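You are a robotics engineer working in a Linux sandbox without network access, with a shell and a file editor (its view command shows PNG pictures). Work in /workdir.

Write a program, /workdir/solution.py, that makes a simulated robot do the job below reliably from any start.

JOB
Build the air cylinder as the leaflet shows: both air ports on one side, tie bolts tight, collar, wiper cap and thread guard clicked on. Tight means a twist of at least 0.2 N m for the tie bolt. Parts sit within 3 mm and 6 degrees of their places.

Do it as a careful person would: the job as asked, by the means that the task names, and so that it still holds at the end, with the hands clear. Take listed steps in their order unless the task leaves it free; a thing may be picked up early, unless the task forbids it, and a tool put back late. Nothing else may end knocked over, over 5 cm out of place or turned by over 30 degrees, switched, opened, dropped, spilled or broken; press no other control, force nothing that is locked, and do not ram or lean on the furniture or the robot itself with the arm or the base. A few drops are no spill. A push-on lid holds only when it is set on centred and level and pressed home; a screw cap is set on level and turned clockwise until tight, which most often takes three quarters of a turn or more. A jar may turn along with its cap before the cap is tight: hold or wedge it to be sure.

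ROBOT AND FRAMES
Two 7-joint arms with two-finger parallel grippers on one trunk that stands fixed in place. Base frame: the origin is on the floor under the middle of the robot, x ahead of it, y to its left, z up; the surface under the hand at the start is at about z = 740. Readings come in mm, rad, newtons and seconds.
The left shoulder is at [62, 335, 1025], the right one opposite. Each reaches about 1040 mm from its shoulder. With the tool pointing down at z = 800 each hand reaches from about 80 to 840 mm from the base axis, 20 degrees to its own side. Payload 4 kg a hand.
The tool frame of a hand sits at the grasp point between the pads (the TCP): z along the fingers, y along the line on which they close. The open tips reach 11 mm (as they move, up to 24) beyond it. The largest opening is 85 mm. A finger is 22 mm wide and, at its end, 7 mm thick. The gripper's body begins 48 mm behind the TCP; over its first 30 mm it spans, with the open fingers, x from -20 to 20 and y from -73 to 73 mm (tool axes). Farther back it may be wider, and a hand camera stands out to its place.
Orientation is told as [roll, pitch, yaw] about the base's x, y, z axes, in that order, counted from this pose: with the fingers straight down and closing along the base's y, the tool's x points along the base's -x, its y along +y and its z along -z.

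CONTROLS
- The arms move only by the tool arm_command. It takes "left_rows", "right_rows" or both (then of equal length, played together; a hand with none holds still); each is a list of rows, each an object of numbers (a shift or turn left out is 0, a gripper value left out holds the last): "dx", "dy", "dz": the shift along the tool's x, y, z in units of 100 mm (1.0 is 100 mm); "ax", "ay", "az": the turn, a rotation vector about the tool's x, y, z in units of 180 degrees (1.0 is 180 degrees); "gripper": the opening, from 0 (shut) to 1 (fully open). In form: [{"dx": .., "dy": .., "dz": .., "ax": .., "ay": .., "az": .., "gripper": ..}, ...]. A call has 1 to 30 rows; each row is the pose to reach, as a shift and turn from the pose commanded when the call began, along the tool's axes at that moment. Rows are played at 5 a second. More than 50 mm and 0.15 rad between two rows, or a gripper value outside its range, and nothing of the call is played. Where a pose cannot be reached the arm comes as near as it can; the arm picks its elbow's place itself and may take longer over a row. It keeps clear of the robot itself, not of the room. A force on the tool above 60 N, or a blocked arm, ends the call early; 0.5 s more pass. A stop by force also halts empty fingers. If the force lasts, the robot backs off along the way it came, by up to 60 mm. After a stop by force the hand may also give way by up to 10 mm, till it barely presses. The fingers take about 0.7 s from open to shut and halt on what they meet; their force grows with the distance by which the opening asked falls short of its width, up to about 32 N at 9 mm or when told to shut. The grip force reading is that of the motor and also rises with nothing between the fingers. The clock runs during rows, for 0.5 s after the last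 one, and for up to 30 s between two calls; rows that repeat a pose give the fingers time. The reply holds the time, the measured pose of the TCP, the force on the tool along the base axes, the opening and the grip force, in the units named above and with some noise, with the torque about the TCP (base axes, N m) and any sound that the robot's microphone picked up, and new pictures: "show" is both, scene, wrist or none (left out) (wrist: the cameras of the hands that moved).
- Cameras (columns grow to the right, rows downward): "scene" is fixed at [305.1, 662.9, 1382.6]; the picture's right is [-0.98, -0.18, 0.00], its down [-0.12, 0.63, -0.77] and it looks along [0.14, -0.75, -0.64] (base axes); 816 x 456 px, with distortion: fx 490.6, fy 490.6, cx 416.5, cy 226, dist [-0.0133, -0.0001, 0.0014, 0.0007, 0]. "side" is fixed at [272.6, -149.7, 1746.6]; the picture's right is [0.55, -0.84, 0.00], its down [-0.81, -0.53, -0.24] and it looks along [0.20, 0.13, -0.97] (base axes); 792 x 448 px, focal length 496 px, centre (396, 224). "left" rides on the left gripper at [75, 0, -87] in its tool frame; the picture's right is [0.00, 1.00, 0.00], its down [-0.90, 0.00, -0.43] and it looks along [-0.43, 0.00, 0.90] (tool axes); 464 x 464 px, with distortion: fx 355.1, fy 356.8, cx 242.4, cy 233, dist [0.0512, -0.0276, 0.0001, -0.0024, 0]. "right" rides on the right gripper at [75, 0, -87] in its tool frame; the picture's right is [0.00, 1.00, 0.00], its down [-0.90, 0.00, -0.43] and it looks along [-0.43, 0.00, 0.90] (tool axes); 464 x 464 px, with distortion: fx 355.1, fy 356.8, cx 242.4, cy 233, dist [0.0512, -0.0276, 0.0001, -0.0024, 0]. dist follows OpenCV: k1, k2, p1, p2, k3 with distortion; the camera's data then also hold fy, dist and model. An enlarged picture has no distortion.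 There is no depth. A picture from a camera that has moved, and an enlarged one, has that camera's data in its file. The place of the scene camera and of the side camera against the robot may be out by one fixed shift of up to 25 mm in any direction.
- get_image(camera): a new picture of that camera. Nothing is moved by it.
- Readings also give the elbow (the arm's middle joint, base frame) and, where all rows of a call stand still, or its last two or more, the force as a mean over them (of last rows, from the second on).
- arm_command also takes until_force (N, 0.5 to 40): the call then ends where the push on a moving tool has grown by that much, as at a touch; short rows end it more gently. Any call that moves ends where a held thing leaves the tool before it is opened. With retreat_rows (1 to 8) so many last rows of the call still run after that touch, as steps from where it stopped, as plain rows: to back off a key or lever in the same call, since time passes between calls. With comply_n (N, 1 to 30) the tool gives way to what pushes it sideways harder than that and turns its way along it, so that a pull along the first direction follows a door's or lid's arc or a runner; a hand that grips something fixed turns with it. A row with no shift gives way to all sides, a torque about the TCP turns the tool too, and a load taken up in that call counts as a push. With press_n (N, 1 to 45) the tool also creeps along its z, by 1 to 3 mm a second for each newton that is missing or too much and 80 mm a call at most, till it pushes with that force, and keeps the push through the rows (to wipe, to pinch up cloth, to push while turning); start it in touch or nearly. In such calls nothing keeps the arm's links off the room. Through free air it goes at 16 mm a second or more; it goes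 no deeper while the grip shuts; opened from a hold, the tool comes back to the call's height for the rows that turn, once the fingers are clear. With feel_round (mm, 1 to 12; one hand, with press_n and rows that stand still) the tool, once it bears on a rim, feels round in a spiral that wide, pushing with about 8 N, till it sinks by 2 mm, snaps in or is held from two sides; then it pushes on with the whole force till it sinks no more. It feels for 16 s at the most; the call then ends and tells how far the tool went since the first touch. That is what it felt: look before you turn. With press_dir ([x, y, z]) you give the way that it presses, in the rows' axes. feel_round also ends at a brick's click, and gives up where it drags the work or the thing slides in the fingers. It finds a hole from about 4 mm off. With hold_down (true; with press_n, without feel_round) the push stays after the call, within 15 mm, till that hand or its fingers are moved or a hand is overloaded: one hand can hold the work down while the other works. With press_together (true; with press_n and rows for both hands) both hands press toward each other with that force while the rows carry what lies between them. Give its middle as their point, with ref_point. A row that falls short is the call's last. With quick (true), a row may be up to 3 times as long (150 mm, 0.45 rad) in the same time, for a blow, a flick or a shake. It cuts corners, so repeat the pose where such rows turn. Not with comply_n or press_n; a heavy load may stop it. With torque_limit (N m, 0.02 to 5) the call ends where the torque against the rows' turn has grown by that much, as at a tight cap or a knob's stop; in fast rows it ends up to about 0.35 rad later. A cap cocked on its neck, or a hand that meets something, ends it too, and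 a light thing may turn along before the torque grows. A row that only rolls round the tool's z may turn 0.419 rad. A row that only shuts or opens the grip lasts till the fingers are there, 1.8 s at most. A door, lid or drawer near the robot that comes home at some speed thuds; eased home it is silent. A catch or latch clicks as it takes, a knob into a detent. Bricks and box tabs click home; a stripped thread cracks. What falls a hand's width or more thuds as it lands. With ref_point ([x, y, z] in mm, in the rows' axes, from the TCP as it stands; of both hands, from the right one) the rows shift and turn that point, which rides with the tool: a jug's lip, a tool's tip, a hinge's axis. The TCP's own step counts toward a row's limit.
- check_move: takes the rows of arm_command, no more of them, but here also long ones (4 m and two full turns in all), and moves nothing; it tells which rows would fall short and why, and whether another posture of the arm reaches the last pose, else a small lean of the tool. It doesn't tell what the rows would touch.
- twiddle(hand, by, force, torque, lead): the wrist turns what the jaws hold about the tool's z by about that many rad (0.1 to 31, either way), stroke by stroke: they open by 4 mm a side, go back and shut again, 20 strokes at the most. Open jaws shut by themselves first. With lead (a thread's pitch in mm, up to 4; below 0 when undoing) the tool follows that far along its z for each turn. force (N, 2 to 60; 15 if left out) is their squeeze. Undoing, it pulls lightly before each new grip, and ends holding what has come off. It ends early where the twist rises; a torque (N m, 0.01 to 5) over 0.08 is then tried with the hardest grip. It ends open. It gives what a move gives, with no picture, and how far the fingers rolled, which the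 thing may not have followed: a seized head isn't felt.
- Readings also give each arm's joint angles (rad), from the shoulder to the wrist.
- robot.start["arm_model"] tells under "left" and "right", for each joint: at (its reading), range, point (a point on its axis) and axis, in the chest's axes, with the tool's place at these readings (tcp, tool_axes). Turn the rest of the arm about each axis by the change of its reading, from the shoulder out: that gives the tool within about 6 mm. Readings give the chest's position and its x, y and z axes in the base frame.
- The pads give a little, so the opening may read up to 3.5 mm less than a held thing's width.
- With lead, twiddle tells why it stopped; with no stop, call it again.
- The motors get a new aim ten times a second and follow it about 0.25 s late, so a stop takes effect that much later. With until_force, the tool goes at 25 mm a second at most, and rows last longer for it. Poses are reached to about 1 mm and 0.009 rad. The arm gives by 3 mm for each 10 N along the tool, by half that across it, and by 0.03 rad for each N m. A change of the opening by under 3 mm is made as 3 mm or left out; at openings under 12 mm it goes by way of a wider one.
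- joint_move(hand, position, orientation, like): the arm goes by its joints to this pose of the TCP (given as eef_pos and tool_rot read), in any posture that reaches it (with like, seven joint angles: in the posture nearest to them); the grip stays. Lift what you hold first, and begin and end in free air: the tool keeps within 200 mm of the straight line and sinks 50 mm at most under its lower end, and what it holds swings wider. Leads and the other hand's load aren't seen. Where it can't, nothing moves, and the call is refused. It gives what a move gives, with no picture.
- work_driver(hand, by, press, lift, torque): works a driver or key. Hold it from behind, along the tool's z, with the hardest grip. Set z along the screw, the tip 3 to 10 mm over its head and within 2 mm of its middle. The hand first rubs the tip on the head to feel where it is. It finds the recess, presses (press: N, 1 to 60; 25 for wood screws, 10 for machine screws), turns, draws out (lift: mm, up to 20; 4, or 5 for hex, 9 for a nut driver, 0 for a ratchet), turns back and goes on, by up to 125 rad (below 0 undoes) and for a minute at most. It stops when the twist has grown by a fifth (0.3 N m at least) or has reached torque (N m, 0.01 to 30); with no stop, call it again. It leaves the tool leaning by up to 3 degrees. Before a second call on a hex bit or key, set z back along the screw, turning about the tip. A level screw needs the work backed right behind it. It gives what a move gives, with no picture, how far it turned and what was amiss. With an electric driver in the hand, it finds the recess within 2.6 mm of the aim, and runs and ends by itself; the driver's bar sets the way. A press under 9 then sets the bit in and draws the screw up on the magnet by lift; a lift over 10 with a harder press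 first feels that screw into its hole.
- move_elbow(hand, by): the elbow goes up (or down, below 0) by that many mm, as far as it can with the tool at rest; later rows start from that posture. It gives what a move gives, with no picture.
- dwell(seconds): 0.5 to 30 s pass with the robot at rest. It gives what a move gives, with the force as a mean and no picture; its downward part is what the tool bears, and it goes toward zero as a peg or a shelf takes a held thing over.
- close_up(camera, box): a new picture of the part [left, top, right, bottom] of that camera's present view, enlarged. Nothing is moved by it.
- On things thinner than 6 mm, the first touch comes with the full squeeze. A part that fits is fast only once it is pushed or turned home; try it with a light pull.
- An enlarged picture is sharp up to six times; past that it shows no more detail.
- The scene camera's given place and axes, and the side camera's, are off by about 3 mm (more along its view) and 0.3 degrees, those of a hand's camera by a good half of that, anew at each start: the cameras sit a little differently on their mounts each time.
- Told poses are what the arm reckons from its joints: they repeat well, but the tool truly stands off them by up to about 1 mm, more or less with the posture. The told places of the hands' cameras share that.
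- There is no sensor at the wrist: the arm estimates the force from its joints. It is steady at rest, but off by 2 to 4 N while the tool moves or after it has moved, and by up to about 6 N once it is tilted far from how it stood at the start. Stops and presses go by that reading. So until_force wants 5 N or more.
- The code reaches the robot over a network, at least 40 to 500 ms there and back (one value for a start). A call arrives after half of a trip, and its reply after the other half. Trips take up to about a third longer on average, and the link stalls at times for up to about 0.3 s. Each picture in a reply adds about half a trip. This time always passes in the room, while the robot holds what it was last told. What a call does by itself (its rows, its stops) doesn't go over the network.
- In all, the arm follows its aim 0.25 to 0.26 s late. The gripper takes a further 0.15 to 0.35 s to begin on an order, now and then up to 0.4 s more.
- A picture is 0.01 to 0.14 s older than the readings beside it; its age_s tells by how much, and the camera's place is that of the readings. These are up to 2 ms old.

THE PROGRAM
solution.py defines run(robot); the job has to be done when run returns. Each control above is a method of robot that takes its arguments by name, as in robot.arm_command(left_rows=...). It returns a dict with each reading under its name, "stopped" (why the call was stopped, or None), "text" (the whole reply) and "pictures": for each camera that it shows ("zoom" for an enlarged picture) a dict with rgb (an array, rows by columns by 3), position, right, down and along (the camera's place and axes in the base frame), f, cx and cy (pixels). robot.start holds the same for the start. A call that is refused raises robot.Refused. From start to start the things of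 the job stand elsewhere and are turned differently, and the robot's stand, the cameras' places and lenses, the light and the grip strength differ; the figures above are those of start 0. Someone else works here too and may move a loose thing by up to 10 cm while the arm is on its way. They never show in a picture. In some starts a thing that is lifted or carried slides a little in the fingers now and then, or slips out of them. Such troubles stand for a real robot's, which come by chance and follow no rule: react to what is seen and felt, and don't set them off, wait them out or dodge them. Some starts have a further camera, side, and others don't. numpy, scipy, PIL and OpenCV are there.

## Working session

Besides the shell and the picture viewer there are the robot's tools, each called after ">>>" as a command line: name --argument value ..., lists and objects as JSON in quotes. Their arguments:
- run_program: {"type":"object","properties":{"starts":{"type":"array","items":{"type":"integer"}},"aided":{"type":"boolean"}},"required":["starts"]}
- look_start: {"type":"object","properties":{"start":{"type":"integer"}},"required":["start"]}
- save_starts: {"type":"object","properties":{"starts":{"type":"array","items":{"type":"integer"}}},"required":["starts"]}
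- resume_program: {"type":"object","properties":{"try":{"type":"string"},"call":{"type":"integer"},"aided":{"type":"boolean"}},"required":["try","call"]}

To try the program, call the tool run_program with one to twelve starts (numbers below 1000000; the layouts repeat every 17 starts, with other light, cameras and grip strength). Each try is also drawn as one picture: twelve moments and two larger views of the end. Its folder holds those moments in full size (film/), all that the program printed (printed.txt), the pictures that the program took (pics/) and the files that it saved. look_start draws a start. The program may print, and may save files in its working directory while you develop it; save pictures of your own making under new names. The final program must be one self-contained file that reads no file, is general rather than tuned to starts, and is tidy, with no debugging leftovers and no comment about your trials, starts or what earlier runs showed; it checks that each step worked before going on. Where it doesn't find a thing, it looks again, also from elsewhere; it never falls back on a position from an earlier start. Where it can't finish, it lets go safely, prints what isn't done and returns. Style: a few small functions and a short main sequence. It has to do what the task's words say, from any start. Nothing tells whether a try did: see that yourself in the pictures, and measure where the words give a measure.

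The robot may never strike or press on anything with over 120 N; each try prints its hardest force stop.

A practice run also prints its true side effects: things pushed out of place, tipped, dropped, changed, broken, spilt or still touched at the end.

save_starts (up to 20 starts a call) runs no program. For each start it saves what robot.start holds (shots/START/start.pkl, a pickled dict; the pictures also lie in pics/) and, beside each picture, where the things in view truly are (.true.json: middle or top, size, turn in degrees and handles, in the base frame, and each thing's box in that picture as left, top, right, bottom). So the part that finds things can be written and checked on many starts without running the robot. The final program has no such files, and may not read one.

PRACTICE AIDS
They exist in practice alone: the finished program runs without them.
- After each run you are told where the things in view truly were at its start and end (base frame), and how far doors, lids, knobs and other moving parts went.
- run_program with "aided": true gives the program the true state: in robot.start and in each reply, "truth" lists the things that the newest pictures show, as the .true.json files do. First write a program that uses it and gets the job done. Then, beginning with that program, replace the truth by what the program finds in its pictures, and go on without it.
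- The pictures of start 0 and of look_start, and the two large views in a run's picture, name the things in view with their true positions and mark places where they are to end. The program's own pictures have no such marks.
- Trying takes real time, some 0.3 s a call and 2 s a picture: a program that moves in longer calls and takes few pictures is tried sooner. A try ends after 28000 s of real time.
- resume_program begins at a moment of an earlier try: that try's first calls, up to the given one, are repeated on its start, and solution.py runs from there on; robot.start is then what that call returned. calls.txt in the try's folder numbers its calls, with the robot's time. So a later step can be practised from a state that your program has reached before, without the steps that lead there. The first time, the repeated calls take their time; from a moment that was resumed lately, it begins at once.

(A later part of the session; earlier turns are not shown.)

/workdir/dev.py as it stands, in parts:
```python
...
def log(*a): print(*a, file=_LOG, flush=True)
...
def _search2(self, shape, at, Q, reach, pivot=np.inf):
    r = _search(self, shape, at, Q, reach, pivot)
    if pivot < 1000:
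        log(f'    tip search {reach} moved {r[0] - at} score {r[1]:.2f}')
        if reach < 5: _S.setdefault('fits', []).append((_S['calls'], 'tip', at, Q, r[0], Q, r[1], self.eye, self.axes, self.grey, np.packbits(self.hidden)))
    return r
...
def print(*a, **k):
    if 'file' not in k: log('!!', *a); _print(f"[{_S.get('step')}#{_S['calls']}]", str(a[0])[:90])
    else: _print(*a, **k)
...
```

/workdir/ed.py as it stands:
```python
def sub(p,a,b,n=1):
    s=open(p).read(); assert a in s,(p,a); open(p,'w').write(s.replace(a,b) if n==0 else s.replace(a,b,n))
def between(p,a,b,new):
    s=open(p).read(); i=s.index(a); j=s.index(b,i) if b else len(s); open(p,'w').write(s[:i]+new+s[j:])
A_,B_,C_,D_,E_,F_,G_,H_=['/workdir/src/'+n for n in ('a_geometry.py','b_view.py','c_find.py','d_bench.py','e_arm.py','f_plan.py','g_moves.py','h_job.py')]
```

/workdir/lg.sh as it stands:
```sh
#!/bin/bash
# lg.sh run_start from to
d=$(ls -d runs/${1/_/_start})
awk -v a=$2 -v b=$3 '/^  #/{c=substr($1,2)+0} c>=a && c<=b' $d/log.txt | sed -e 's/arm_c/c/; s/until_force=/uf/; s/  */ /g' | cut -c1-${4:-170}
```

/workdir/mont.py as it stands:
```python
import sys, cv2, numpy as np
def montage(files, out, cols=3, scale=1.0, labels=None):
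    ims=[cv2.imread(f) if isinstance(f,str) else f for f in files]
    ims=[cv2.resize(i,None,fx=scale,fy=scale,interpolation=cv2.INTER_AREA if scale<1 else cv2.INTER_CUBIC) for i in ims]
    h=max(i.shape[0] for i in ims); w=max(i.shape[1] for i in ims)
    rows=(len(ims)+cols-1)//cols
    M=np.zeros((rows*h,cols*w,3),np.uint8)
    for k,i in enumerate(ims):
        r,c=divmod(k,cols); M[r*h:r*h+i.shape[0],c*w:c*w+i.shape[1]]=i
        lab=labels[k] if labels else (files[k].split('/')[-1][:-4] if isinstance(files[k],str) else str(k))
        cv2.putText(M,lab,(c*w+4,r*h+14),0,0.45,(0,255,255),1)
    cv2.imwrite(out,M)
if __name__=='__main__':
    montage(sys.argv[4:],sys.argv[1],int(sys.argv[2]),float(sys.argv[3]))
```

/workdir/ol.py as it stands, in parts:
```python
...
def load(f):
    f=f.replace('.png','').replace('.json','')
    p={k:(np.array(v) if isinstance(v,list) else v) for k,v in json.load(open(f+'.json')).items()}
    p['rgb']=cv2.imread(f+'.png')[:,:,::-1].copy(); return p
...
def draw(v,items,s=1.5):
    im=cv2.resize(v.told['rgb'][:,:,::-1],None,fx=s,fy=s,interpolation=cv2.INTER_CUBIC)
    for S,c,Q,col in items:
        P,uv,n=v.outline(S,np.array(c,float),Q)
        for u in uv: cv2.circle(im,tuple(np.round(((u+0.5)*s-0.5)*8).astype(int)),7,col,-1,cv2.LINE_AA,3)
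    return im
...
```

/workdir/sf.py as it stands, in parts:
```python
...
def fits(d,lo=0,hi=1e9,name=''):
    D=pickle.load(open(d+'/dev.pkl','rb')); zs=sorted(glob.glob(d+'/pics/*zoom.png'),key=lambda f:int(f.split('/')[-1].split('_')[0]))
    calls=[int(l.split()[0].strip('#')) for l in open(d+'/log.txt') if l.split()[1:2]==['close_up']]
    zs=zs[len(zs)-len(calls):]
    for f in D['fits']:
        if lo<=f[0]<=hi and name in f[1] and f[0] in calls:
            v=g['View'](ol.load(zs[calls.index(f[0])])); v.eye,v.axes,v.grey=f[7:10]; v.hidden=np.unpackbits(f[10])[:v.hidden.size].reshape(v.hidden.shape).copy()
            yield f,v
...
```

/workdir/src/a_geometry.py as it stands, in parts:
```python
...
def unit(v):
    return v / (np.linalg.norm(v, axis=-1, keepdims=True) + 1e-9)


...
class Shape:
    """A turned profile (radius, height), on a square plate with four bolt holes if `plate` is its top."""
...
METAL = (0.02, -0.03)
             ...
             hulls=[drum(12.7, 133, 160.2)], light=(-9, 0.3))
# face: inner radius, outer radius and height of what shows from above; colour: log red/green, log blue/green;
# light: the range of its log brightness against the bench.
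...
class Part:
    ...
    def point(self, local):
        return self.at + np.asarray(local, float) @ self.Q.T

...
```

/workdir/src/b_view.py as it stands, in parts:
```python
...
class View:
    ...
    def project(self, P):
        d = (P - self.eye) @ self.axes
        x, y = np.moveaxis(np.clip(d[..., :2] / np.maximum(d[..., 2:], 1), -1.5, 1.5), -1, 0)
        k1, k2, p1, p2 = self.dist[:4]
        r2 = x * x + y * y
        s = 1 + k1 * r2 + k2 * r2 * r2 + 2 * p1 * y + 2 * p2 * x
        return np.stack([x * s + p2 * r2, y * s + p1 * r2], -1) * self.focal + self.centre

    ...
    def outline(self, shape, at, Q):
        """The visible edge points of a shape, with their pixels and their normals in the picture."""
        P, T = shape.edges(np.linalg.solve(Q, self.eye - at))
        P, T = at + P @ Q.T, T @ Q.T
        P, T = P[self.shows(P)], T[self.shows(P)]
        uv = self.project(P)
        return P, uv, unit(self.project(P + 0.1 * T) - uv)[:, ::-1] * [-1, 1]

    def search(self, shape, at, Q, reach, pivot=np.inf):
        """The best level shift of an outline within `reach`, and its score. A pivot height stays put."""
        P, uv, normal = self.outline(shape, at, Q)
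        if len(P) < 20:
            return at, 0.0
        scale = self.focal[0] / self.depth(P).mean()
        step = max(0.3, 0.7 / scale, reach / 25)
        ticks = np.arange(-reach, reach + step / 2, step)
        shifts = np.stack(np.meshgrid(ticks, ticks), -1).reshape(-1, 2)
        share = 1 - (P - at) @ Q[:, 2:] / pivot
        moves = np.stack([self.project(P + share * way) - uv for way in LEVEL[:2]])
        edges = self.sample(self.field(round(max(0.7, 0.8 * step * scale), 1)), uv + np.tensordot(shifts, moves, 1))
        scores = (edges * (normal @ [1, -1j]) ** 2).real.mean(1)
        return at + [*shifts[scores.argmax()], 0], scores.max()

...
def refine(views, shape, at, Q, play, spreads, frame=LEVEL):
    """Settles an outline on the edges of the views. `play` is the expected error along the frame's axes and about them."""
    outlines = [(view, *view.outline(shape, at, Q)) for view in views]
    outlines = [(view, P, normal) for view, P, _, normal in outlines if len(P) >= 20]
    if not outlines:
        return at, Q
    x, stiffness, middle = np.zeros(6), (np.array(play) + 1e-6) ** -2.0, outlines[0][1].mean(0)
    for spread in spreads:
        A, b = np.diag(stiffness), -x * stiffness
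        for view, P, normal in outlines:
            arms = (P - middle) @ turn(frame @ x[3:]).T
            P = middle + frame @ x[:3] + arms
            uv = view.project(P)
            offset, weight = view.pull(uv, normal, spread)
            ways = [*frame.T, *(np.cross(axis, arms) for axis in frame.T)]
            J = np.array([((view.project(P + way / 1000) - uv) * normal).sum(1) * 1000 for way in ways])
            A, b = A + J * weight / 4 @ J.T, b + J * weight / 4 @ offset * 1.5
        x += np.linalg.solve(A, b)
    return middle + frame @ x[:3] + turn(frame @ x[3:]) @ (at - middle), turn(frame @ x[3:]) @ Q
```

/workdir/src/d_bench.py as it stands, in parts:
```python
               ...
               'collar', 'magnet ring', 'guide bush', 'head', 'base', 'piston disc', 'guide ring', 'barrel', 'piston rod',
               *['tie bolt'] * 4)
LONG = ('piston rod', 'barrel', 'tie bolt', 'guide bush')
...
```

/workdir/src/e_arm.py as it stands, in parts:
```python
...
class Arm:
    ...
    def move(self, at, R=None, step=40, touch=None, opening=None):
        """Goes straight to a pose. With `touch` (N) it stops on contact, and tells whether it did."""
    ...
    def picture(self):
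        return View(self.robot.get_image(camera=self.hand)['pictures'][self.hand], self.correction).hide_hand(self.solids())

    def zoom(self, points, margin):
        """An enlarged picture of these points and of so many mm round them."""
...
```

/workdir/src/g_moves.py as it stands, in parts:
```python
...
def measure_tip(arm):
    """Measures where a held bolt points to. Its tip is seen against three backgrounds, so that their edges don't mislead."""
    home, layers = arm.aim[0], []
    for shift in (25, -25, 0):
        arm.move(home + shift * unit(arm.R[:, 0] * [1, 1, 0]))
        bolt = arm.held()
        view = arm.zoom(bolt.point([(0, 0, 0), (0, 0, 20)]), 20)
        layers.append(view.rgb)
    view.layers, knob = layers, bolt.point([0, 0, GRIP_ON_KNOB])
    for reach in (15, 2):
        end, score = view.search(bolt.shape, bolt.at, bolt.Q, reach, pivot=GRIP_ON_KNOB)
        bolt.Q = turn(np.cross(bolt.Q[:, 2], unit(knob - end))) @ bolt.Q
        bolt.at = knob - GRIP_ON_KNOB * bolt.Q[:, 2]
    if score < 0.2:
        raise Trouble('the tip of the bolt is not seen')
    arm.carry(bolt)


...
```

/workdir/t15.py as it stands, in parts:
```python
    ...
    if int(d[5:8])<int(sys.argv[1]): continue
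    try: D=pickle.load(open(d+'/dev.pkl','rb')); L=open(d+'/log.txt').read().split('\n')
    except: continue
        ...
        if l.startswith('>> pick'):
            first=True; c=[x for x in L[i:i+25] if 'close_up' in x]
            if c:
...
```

View /workdir/m1.png

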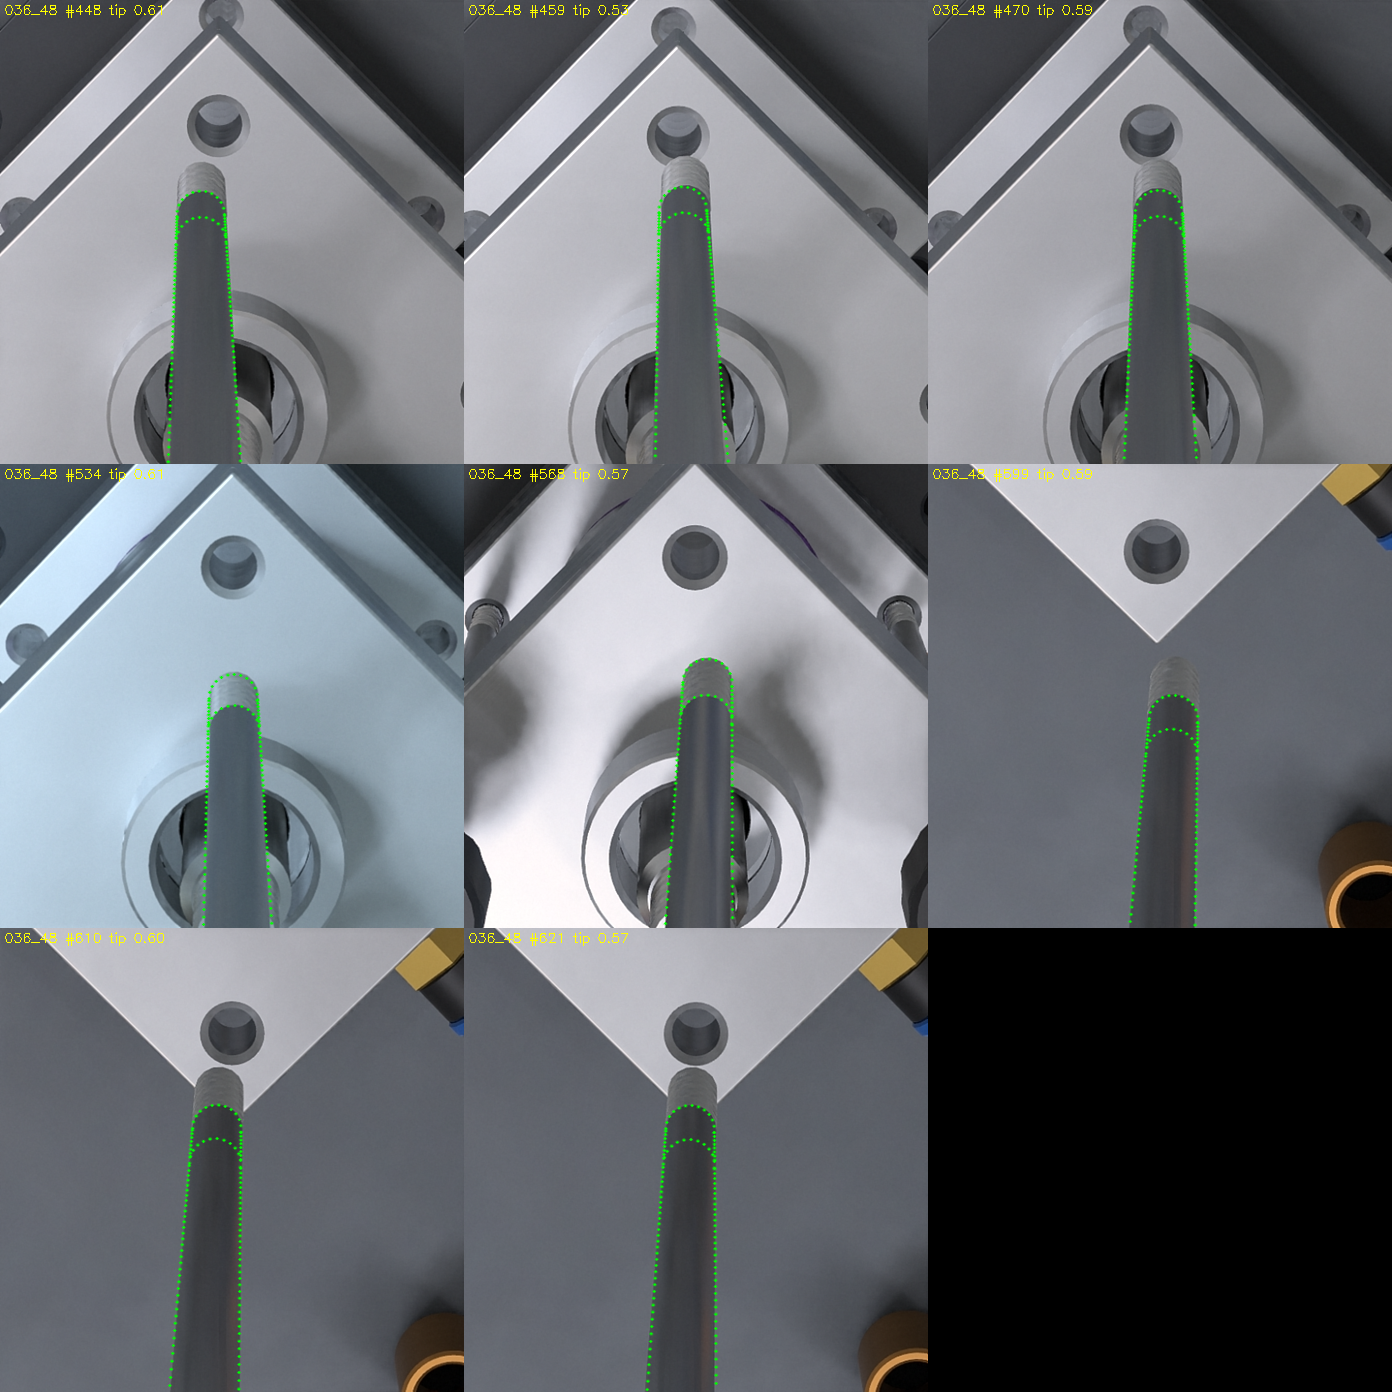

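```bash
cd /workdir; cat ol.py; cat > t16.py <<'E'
# offline tip searches
import sys,glob,ol,sf,cv2,numpy as np
from mont import montage
g=sf.g; ims=[];labs=[]
for d in sorted(sum([glob.glob('runs/'+a+'*') for a in sys.argv[1:]],[])):
    zs=sorted(glob.glob(d+'/pics/*zoom.png'),key=lambda f:int(f.split('/')[-1].split('_')[0]))
    calls=[int(l.split()[0].strip('#')) for l in open(d+'/log.txt') if l.split()[1:2]==['close_up']]; zs=zs[len(zs)-len(calls):]
    for f,v in sf.fits(d,0,1e9,'tip'):
        k=calls.index(f[0]); v.layers=[ol.load(zs[i])['rgb'].astype(np.float32) for i in (k-2,k-1,k)]
        b=g['Part']('tie bolt',f[2],f[3]); knob=b.point([0,0,153]); old=b.at.copy()
        for reach in (15,2):
            end,score=v.search(b.shape,b.at,b.Q,reach,pivot=153)
            b.Q=g['turn'](np.cross(b.Q[:,2],g['unit'](knob-end)))@b.Q; b.at=knob-153*b.Q[:,2]
        im=ol.draw(v,[(b.shape,b.at,b.Q,(0,255,0))],1.0); u=v.project(b.at).astype(int); u=u.clip(90,370)
        ims.append(im[u[1]-80:u[1]+80,u[0]-80:u[0]+80]); labs.append(f'{d[-2:]}#{f[0]} {score:.2f} {np.linalg.norm(b.at-old):.1f}')
montage(ims,'m1.png',7,1.2,labs)
E
python3 - <<'E'
from ed import *
sub(B_,'''        """The visible edge points of a shape, with their pixels and their normals in the picture."""''','''        """The visible edge points of a shape, their pixels, and their normals, short where an edge is foreshortened."""''')
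sub(B_,"return P, uv, unit(self.project(P + 0.1 * T) - uv)[:, ::-1] * [-1, 1]","return P, uv, (self.project(P + 0.1 * T) - uv)[:, ::-1] * [-1, 1]")
sub(B_,"""        scores = (edges * (normal @ [1, -1j]) ** 2).real.mean(1)
""","""        scores = np.average((edges * (unit(normal) @ [1, -1j]) ** 2).real, 1, np.linalg.norm(normal, axis=1))
""")
sub(B_,"outlines = [(view, P, normal) for view, P, _, normal in outlines if len(P) >= 20]","outlines = [(view, P, unit(normal)) for view, P, _, normal in outlines if len(P) >= 20]")
E
python3 t16.py 036
```

```text
# offline helpers
import json,glob,os,time,numpy as np,cv2
from mont import montage
from lay import truth
np.set_printoptions(precision=2,suppress=True,linewidth=200)
def src(*names):
    g={}
    exec(compile(''.join(open(f).read() for f in sorted(glob.glob('src/*.py')) if not names or os.path.basename(f)[0] in names),'all','exec'),g); return g
def load(f):
    f=f.replace('.png','').replace('.json','')
    p={k:(np.array(v) if isinstance(v,list) else v) for k,v in json.load(open(f+'.json')).items()}
    p['rgb']=cv2.imread(f+'.png')[:,:,::-1].copy(); return p
def surveys():
    for d in sorted(glob.glob('runs/025_*')+glob.glob('runs/026_*')):
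        s=int(d.split('start')[1]); yield s,[load(f) for f in sorted(glob.glob(d+'/pics/*.png')) if '/000_' not in f]
NAMES={'cylinder base':'base','cylinder barrel':'barrel','cylinder head':'head'}
def true_parts(s):
    out=[]
    for t in truth(s%17):
        n=NAMES.get(t['name'],t['name']); c=np.array([*t['centre'][:2],t['foot_top_z'][0]],float); a=np.radians(t['yaw'])
        if n in('base','head'):
            out.append((n,c,a,t))
        else: out.append((n,c,a,t))
    return out
def draw(v,items,s=1.5):
    im=cv2.resize(v.told['rgb'][:,:,::-1],None,fx=s,fy=s,interpolation=cv2.INTER_CUBIC)
    for S,c,Q,col in items:
        P,uv,n=v.outline(S,np.array(c,float),Q)
        for u in uv: cv2.circle(im,tuple(np.round(((u+0.5)*s-0.5)*8).astype(int)),7,col,-1,cv2.LINE_AA,3)
    return im
def all_surveys():
    seen=set()
    for d in sorted(glob.glob('runs/0[2-9]*')+glob.glob('runs/[1-9]*')):
        s=int(d.split('start')[1])
        if s<17 or s in seen or int(d[5:8])<25: continue
        fs=sorted([f for f in glob.glob(d+'/pics/*.png') if '/000_' not in f],key=lambda f:int(f.split('/')[-1].split('_')[0]))[:6]
        if len(fs)==6 and not any('zoom' in f or 'scene' in f for f in fs): seen.add(s); yield s,fs
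```

View /workdir/m1.png

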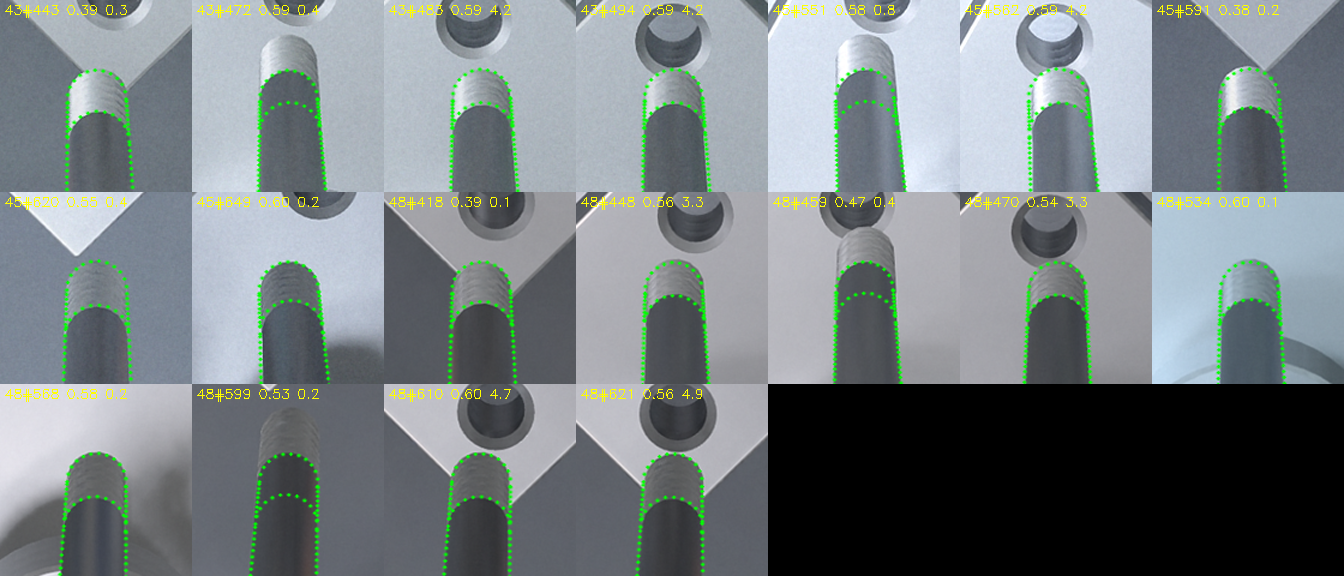

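```bash
cd /workdir; python3 - <<'E'
from ed import *
sub(B_,'''        """The visible edge points of a shape, their pixels, and their normals, short where an edge is foreshortened."""''','''        """The visible edge points of a shape, with their pixels and their normals in the picture."""''')
sub(B_,"return P, uv, (self.project(P + 0.1 * T) - uv)[:, ::-1] * [-1, 1]","return P, uv, unit(self.project(P + 0.1 * T) - uv)[:, ::-1] * [-1, 1]")
sub(B_,"""        scores = np.average((edges * (unit(normal) @ [1, -1j]) ** 2).real, 1, np.linalg.norm(normal, axis=1))
""","""        scores = (edges * (normal @ [1, -1j]) ** 2).real.mean(1)
""")
sub(B_,"outlines = [(view, P, unit(normal)) for view, P, _, normal in outlines if len(P) >= 20]","outlines = [(view, P, normal) for view, P, _, normal in outlines if len(P) >= 20]")
sub(A_,"# face: inner","THREAD = Shape([(0, 0), (2.9, 0.2), (2.95, 16), (3, 133), (0, 133)], (0, 3, 16), METAL)  # its two ends, without the flanks\n# face: inner")
sub('t16.py',"for reach in (15,2):\n            end,score=v.search(b.shape,","for shape,reach in ((b.shape,15),(g['THREAD'],7)):\n            end,score=v.search(shape,")
sub('t16.py',"b.at-old):.1f}')","b.at-old):.1f} n{len(v.outline(shape,b.at,b.Q)[0])}')")
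E
python3 t16.py 036
```

```text
(no output)
```

View /workdir/m1.png

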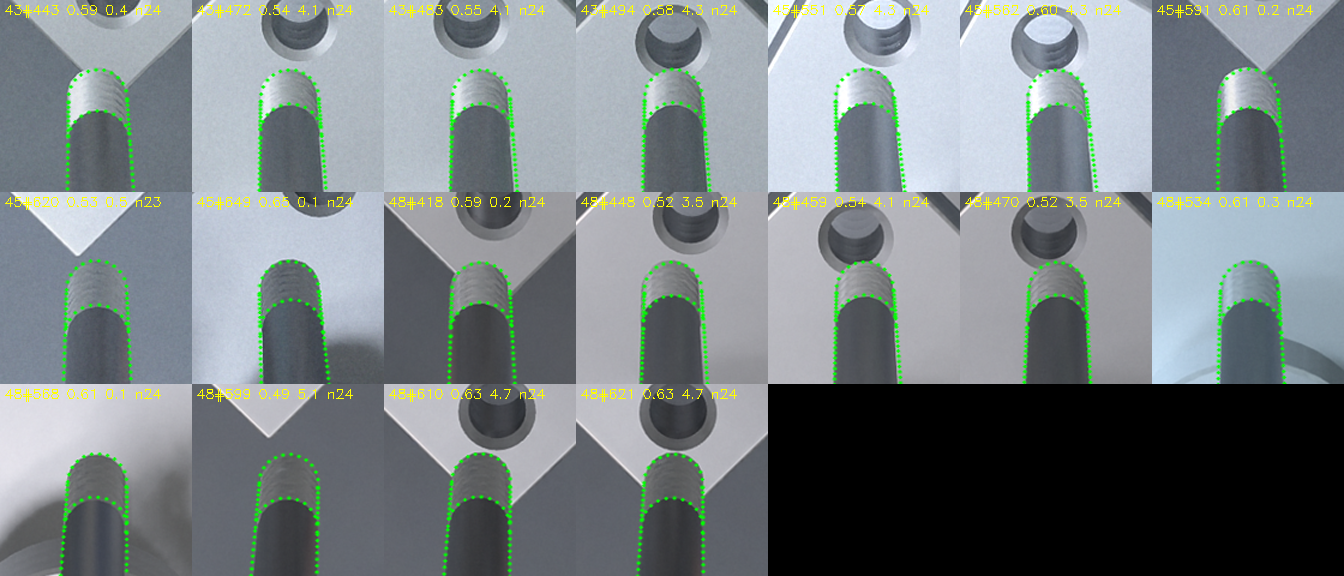

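```bash
cd /workdir; python3 - <<'E'
from ed import *
sub(G_,"""    for shift in (25, -25, 0):
        arm.move(home + shift * unit(arm.R[:, 0] * [1, 1, 0]))""","""    for shift in (45, -45, 0):
        arm.move(home + shift * arm.R[:, 1])""")
sub(G_,"""    for reach in (15, 2):
        end, score = view.search(bolt.shape, bolt.at""","""    for shape, reach in ((bolt.shape, 15), (THREAD, 7)):
        end, score = view.search(shape, bolt.at""")
sub('dev.py',"if reach < 5: _S","if reach < 10: _S")
E
./lg.sh 036_48 625 680 260 | grep -v -E 'get_image|uf12 p.*w85'; python3 - <<'E'
import pickle
D=pickle.load(open('/workdir/runs/036_start48/dev.pkl','rb'))
for k in (670,671,672,673):
    n,r=D['replies'][k]; print(k,n,{a:b for a,b in r.items() if a.startswith('right') and a.split('_')[1] in('eef','tool','joint angles','elbow')})
E
ls runs/036_start48 runs/036_start48/film
```

```text
 #625 c r t1599.5 n8 p[413.8, 85.7, 1118.6] F[-0.3, -0.5, -1.1] w24.8
!! Trouble: the tie bolt does not go in
 #626 c r t1600.8 n2 p[413.9, 85.8, 1126.9] F[-0.2, -0.2, -1.2] w24.8
 #627 joint r t1603.3 n0 p[568.4, -169.8, 1126.5] F[0.4, -0.7, -1.2] w24.3
 #628 c r t1610.8 n6 uf12 p[568.6, -169.4, 961.4] F[-0.2, -1.1, 0.5] w24.3
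 #629 c r t1612.7 n19 uf6 p[568.7, -169.1, 955.6] F[-0.1, -1.1, 0.8] w24.3 STOP stopped in row 5 (right hand): the force on the tool changed by as muc
 #630 c r t1614.9 n4 p[568.7, -169.1, 955.6] F[0.0, -1.1, 0.5] w38.4 HEARD thud
 #631 c r t1616.8 n5 p[568.5, -169.4, 980.7] F[-0.7, -1.6, -0.9] w38.4
>> survey 
 #632 joint r t1624.0 n0 p[239.7, -330.2, 1120.1] F[1.7, -0.1, -0.4] w38.4
 #634 joint l t1628.9 n0 p[419.6, 180.0, 1079.3] F[-0.7, 0.8, -0.2] w84.8
 #635 c l t1630.0 n2 uf12 p[419.6, 180.0, 1079.4] F[-0.4, 0.7, -0.5] w84.8
 #637 joint l t1633.4 n0 p[669.9, 180.3, 1079.6] F[-0.5, 0.3, -1.0] w84.8
 #638 c l t1634.6 n2 uf12 p[669.7, 180.1, 1079.7] F[-0.6, 0.3, -1.1] w84.8
 #640 joint l t1638.4 n0 p[419.3, -80.1, 1079.3] F[2.1, 0.1, -3.0] w84.8
 #641 c l t1639.7 n2 uf12 p[419.8, -79.8, 1079.3] F[2.1, 0.1, -3.0] w84.8
 #643 joint l t1644.5 n0 p[240.0, 329.2, 1120.5] F[-0.7, 1.0, -0.7] w84.8
 #644 c l t1645.7 n2 uf12 p[240.2, 329.2, 1120.5] F[-0.8, 1.0, -0.6] w84.8
 #645 joint r t1649.1 n0 p[669.7, -99.9, 1079.2] F[0.5, -2.2, -0.7] w85.1
 #648 joint r t1653.6 n0 p[690.0, -360.3, 1079.1] F[0.5, 0.0, -0.6] w85.1
 #651 joint r t1658.2 n0 p[419.2, -350.1, 1079.1] F[1.6, -1.6, -0.6] w85.1
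<< survey missing [] rack [566. -42. 740.] base [443. 55. 740.] 0.00; barrel seal [443. 55. 774.] 0.00; bumper ring [443. 55. 780.] 0.00; piston rod [443. 55. 764.] 0.00; piston seal [443. 55. 794.] 0.00; guide ring [443. 55. 803.] 0.00; magnet ring [443. 55. 
>> inspect 
 #654 joint r t1679.4 n0 p[412.9, 41.0, 1033.7] F[1.0, -1.8, -1.2] w85.1
 #656 close_up right
 fit head [442.77 55. 870.81] moved [ 0.1 -0.41 -0.19] rot [ -0. -0. 179.4] score 0.65 col 0.85 vis 0.57
 #657 close_up right
 #658 joint r t1689.0 n0 p[240.3, -329.9, 1119.8] F[1.1, -0.6, -0.7] w85.1
 #660 joint l t1697.5 n0 p[368.0, 85.3, 1032.7] F[-0.1, 2.0, -0.1] w84.8
 #661 c l t1698.7 n2 uf12 p[368.0, 85.5, 1033.0] F[-0.1, 2.0, -0.1] w84.8
 #662 close_up left
 fit head [441.22 54.33 871.83] moved [-1.55 -0.66 0.83] rot [ 0. -0. 179.1] score 0.60 col 0.99 vis 0.55
 #663 close_up left
<< inspect None
 judged 0.08 dz 6.0 col 1.00 vis 1.00
 #664 joint l t1707.4 n0 p[239.6, 329.9, 1120.3] F[1.1, 2.0, -1.7] w84.8
 #665 c l t1708.6 n2 uf12 p[239.7, 329.8, 1120.2] F[1.1, 2.0, -1.7] w84.8
 #666 joint r t1715.5 n0 p[441.0, 9.0, 1004.3] F[0.6, -1.0, -1.6] w85.1
 #668 close_up right
 fit head [442.51 55.12 870.87] moved [ 1.29 0.79 -0.13] rot [ -0. -0. 179.5] score 0.66 col 0.76 vis 0.52
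>> pick tie bolt [ 525.55 -150.38 741.14] right cost 6.2 lean 0.45 rise 0
 #669 joint r t1720.4 n0 p[453.2, -294.3, 975.2] F[0.7, 1.4, -2.2] w85.1
 #670 c r t1726.8 n5 uf12 p[453.1, -293.8, 838.3] F[-0.1, -1.4, -0.7] w38.7
 #671 close_up right
 fit tie bolt [ 526.03 -151.04 742.49] moved [ 0.48 -0.65 1.35] rot [ 51. -25.8 -127.1] score 0.60 col 0.98 vis 1.00
 #672 c r t1728.6 n2 p[453.3, -294.7, 827.3] F[0.2, -1.3, -0.9] w38.7
 #673 c r t1733.0 n17 uf6 p[458.6, -292.5, 790.3] F[0.2, -2.7, -1.0] w38.7 STOP stopped in row 14 (right hand): the arm was blocked (upper arm on some
!! Trouble: stopped in row 14 (right hand): the arm was blocked (upper arm on something outside); the commanded pose is now the measured one
>> survey 
 #674 c r t1735.1 n6 p[458.0, -292.5, 975.4] F[-0.8, -2.2, -2.2] w38.7
 #675 joint r t1740.2 n0 p[240.2, -329.8, 1120.5] F[-0.3, -0.8, -1.4] w38.7
 #677 joint l t1745.3 n0 p[369.9, 239.9, 1078.9] F[-1.1, 1.3, -1.3] w84.8
 #678 c l t1746.5 n2 uf12 p[369.9, 240.2, 1079.0] F[-1.1, 1.4, -1.3] w84.8
 #680 joint l t1749.5 n0 p[619.8, 240.8, 1079.2] F[0.1, 0.4, -0.1] w84.8
runs/036_start48:
calls.txt
dev.pkl
film
film.png
log.txt
pics
printed.txt
solution.py

runs/036_start48/film:
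00_0s.png
01_79s.png
02_132s.png
03_223s.png
04_367s.png
05_582s.png
06_808s.png
07_1128s.png
08_1389s.png
09_1716s.png
10_2015s.png
11_2385s.pngTraceback (most recent call last):
  File "<stdin>", line 4, in <module>
IndexError: list index out of range
```

```bash
cd /workdir; python3 - <<'E'
import pickle
D=pickle.load(open('/workdir/runs/036_start48/dev.pkl','rb'))
for k in (670,672,673):
    n,r=D['replies'][k]; print(k,n,{a:b for a,b in r.items() if a.startswith('right') and any(x in a for x in('eef','tool','joint angles','elbow'))})
D=pickle.load(open('/workdir/runs/036_start44/dev.pkl','rb'))
for k in range(66,76):
    n,r=D['replies'][k]; print(k,n,{a:b for a,b in r.items() if a.startswith('left') and any(x in a for x in('eef','tool','joint angles','elbow'))}, r.get('stopped'))
E
./lg.sh 036_44 56 100 220
```

```text
670 arm_command {'right_eef_pos': [453.1, -293.8, 838.3], 'right_tool_rot': [0.012, -0.445, 1.1], 'right_joint angles': [-0.309, 0.496, -0.08, 2.161, -0.834, 0.55, -1.063], 'right_elbow': [248.8, -395.9, 1395.0], "right joints allow a turn about the tool's z of": [2.269, -6.109]}
672 arm_command {'right_eef_pos': [453.3, -294.7, 827.3], 'right_tool_rot': [0.012, -0.457, 1.098], 'right_joint angles': [-0.344, 0.531, -0.11, 2.171, -0.88, 0.52, -0.998], 'right_elbow': [258.0, -407.1, 1388.0], "right joints allow a turn about the tool's z of": [2.269, -6.109]}
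673 arm_command {'right_eef_pos': [458.6, -292.5, 790.3], 'right_tool_rot': [-0.016, -0.454, 1.126], 'right_joint angles': [-0.37, 0.635, -0.169, 2.19, -1.04, 0.398, -0.798], 'right_elbow': [290.0, -425.0, 1364.1], "right joints allow a turn about the tool's z of": [2.443, -6.109]}
66 close_up {} None
67 arm_command {'left_eef_pos': [710.3, 28.8, 813.4], 'left_tool_rot': [0.004, 0.07, 3.107], 'left_joint angles': [0.433, 1.178, -0.038, 0.597, 0.063, 1.302, -0.424], 'left_elbow': [414.9, 172.1, 1186.1], "left joints allow a turn about the tool's z of": [3.665, -2.793]} None
68 arm_command {'left_eef_pos': [710.7, 29.8, 767.6], 'left_tool_rot': [0.003, 0.068, 3.106], 'left_joint angles': [0.431, 1.225, -0.037, 0.639, 0.063, 1.213, -0.426], 'left_elbow': [422.1, 170.0, 1167.2], "left joints allow a turn about the tool's z of": [3.665, -2.793]} None
69 arm_command {'left_eef_pos': [710.7, 28.5, 768.8], 'left_tool_rot': [0.004, 0.072, 3.105], 'left_joint angles': [0.433, 1.223, -0.037, 0.642, 0.063, 1.211, -0.428], 'left_elbow': [421.0, 169.0, 1168.0], "left joints allow a turn about the tool's z of": [3.665, -2.793]} None
70 arm_command {'left_eef_pos': [706.4, 31.4, 770.0], 'left_tool_rot': [-0.005, 0.052, 3.106], 'left_joint angles': [0.433, 1.227, -0.035, 0.628, 0.063, 1.243, -0.428], 'left_elbow': [422.0, 169.1, 1166.9], "left joints allow a turn about the tool's z of": [3.665, -2.793]} None
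71 arm_command {'left_eef_pos': [706.3, 30.7, 769.2], 'left_tool_rot': [0.002, 0.058, 3.108], 'left_joint angles': [0.431, 1.22, -0.037, 0.648, 0.059, 1.222, -0.428], 'left_elbow': [420.9, 170.1, 1170.0], "left joints allow a turn about the tool's z of": [3.665, -2.793]} stopped in row 5 (left hand): the arm was blocked; the commanded pose is now the measured one
72 arm_command {'left_eef_pos': [692.3, 37.1, 772.2], 'left_tool_rot': [-0.022, -0.007, 3.108], 'left_joint angles': [0.431, 1.239, -0.033, 0.592, 0.052, 1.326, -0.422], 'left_elbow': [423.0, 168.0, 1161.9], "left joints allow a turn about the tool's z of": [3.665, -2.793]} stopped in row 3 (left hand): the arm was blocked; the commanded pose is now the measured one
73 arm_command {'left_eef_pos': [677.9, 43.4, 774.8], 'left_tool_rot': [-0.049, -0.071, 3.11], 'left_joint angles': [0.433, 1.264, -0.031, 0.531, 0.045, 1.433, -0.417], 'left_elbow': [426.0, 166.8, 1151.9], "left joints allow a turn about the tool's z of": [3.665, -2.793]} stopped in row 3 (left hand): the arm was blocked; the commanded pose is now the measured one
74 arm_command {'left_eef_pos': [661.6, 50.7, 779.4], 'left_tool_rot': [-0.085, -0.154, 3.112], 'left_joint angles': [0.436, 1.311, -0.026, 0.417, 0.042, 1.588, -0.412], 'left_elbow': [431.1, 163.2, 1132.9], "left joints allow a turn about the tool's z of": [3.491, -2.793]} stopped in row 3 (left hand): the arm was blocked; the commanded pose is now the measured one
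75 arm_command {'left_eef_pos': [646.7, 57.8, 783.1], 'left_tool_rot': [-0.115, -0.213, 3.117], 'left_joint angles': [0.438, 1.332, -0.021, 0.372, 0.04, 1.679, -0.41], 'left_elbow': [432.0, 161.0, 1125.0], "left joints allow a turn about the tool's z of": [3.491, -2.618]} stopped in row 3 (left hand): the arm was blocked; the commanded pose is now the measured one
 #56 c l t179.3 n5 p[547.5, 78.7, 971.3] F[0.4, 1.4, 0.1] w85.1
 #57 joint l t184.8 n0 p[540.5, 114.7, 970.9] F[0.5, 0.1, 2.0] w85.1
 #58 c l t189.0 n3 uf12 p[540.3, 115.7, 895.1] F[0.6, 1.6, 2.0] w85.1
 #59 close_up left
 fit magnet ring [539.37 79.36 738.23] moved [-1.38 1.12 -1.77] rot [0. 0. 0.1] score 0.58 col 1.00 vis 1.00
<< cal [ 0.22 2.16 -0.73 0.14 0.05 -0. ]
>> set_aside 
>> pick base [712.49 31.71 740. ] left cost 1.6 lean 0.07 rise 0
 #60 c l t192.2 n3 p[540.2, 115.5, 971.2] F[-0.7, 0.9, 0.1] w85.1
 #61 joint l t197.8 n0 p[712.1, 32.2, 971.9] F[-0.8, 0.5, 0.0] w85.1
 #62 c l t200.5 n2 uf12 p[712.1, 32.4, 934.4] F[0.1, -0.1, 1.0] w85.1
 #63 c l t203.1 n2 uf12 p[712.0, 31.8, 898.0] F[0.2, 0.1, 1.6] w85.1
 #64 c l t205.7 n2 uf12 p[712.0, 31.8, 860.8] F[0.4, 1.1, 3.2] w85.1
 #65 c l t208.3 n2 uf12 p[712.1, 32.0, 823.9] F[0.3, 1.2, 2.4] w85.1
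 #66 close_up left
 fit base [710.83 29.11 739.1 ] moved [-1.66 -2.6 -0.9 ] rot [ 0. 0. -2.] score 0.84 col 0.95 vis 1.00
 #67 c l t210.6 n2 p[710.3, 28.8, 813.4] F[0.6, 1.8, 0.0] w85.1
 #68 c l t214.2 n13 uf6 p[710.7, 29.8, 767.6] F[0.4, 1.1, 1.7] w85.1
 #69 c l t216.3 n4 p[710.7, 28.5, 768.8] F[1.2, 0.0, 3.0] w80.2
 #70 c l t218.4 n6 p[706.4, 31.4, 770.0] F[0.9, 2.0, -9.0] w80.2
 #71 c l t220.9 n5 p[706.3, 30.7, 769.2] F[0.5, -0.5, -7.1] w80.2 STOP stopped in row 5 (left hand): the arm was blocked; the commanded pose 
!! Trouble: stopped in row 5 (left hand): the arm was blocked; the commanded pose is now the measured one
 #72 c l t223.0 n3 p[692.3, 37.1, 772.2] F[1.4, 0.9, -4.2] w80.2 STOP stopped in row 3 (left hand): the arm was blocked; the commanded pose 
!! Trouble: stopped in row 3 (left hand): the arm was blocked; the commanded pose is now the measured one
 #73 c l t225.1 n3 p[677.9, 43.4, 774.8] F[0.9, 0.0, -4.4] w80.2 STOP stopped in row 3 (left hand): the arm was blocked; the commanded pose 
!! Trouble: stopped in row 3 (left hand): the arm was blocked; the commanded pose is now the measured one
 #74 c l t227.1 n3 p[661.6, 50.7, 779.4] F[0.2, 1.5, -10.3] w80.2 STOP stopped in row 3 (left hand): the arm was blocked; the commanded pose 
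!! Trouble: stopped in row 3 (left hand): the arm was blocked; the commanded pose is now the measured one
 #75 c l t229.3 n3 p[646.7, 57.8, 783.1] F[0.3, 0.4, -9.7] w80.2 STOP stopped in row 3 (left hand): the arm was blocked; the commanded pose 
!! Trouble: stopped in row 3 (left hand): the arm was blocked; the commanded pose is now the measured one
 #76 c l t231.4 n3 p[632.4, 63.9, 790.9] F[1.3, -0.1, -9.6] w80.2 STOP stopped in row 3 (left hand): the arm was blocked; the commanded pose 
!! Trouble: stopped in row 3 (left hand): the arm was blocked; the commanded pose is now the measured one
 #77 c l t233.5 n3 p[620.3, 69.0, 802.7] F[-0.6, 1.2, -9.1] w80.2 STOP stopped in row 3 (left hand): the arm was blocked; the commanded pose 
!! Trouble: stopped in row 3 (left hand): the arm was blocked; the commanded pose is now the measured one
 #78 c l t235.1 n3 p[615.8, 71.0, 836.8] F[-0.8, 0.5, -11.1] w80.2
 #79 c l t237.2 n2 p[624.2, 67.2, 871.4] F[0.6, 0.9, -8.8] w80.2
 #80 c l t238.6 n2 p[616.5, 70.5, 844.2] F[0.8, 0.1, -8.5] w80.2
 #81 c l t240.7 n2 p[623.7, 68.0, 866.7] F[-0.5, 0.1, -10.1] w80.2
!! Trouble: the left hand falls short of its goal
!! Not done: find the parts; mount the barrel seal; mount the bumper ring; mount the piston rod; mount the piston seal; mount the guide ring; mount the magnet ring; mount the piston seal; mount the piston disc; mount the
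 #82 c l t242.2 n2 p[624.2, 67.1, 906.0] F[-0.8, 1.7, -8.7] w80.2
 #83 c l t243.5 n2 p[623.4, 68.6, 899.3] F[-0.7, 0.5, -9.1] w80.2
 #84 c l t245.0 n2 p[623.5, 68.0, 901.6] F[-1.0, 0.3, -9.7] w80.2
 #85 c l t246.4 n2 p[624.1, 67.3, 941.9] F[0.9, -0.1, -8.2] w80.2
 #86 c l t247.8 n2 p[623.1, 68.2, 932.9] F[1.3, -0.4, -9.6] w80.2
 #87 c l t249.2 n2 p[623.6, 68.1, 938.4] F[0.7, -0.3, -11.1] w80.2
 #88 c l t250.5 n2 p[623.3, 68.6, 974.9] F[0.5, 0.3, -10.1] w80.2
 #89 c l t251.9 n2 p[623.4, 68.8, 1006.2] F[0.2, 1.2, -11.6] w80.2
 #90 c l t253.3 n2 p[623.6, 67.5, 1013.1] F[0.0, 2.0, -10.9] w80.2
 #91 c l t254.7 n2 p[624.2, 67.9, 1008.7] F[-0.6, 1.0, -8.7] w80.2
 #92 joint l t256.6 n0 p[709.9, 29.5, 972.0] F[-0.7, 0.2, -9.6] w80.2
 #93 c l t258.5 n2 uf12 p[672.0, 46.0, 770.4] F[-1.9, 3.1, -1.1] w80.6 STOP stopped in row 1 (left hand): the arm was blocked; the commanded pose 
!! The hands could not be parked: stopped in row 1 (left hand): the arm was blocked; the commanded pose is now the measured one
```

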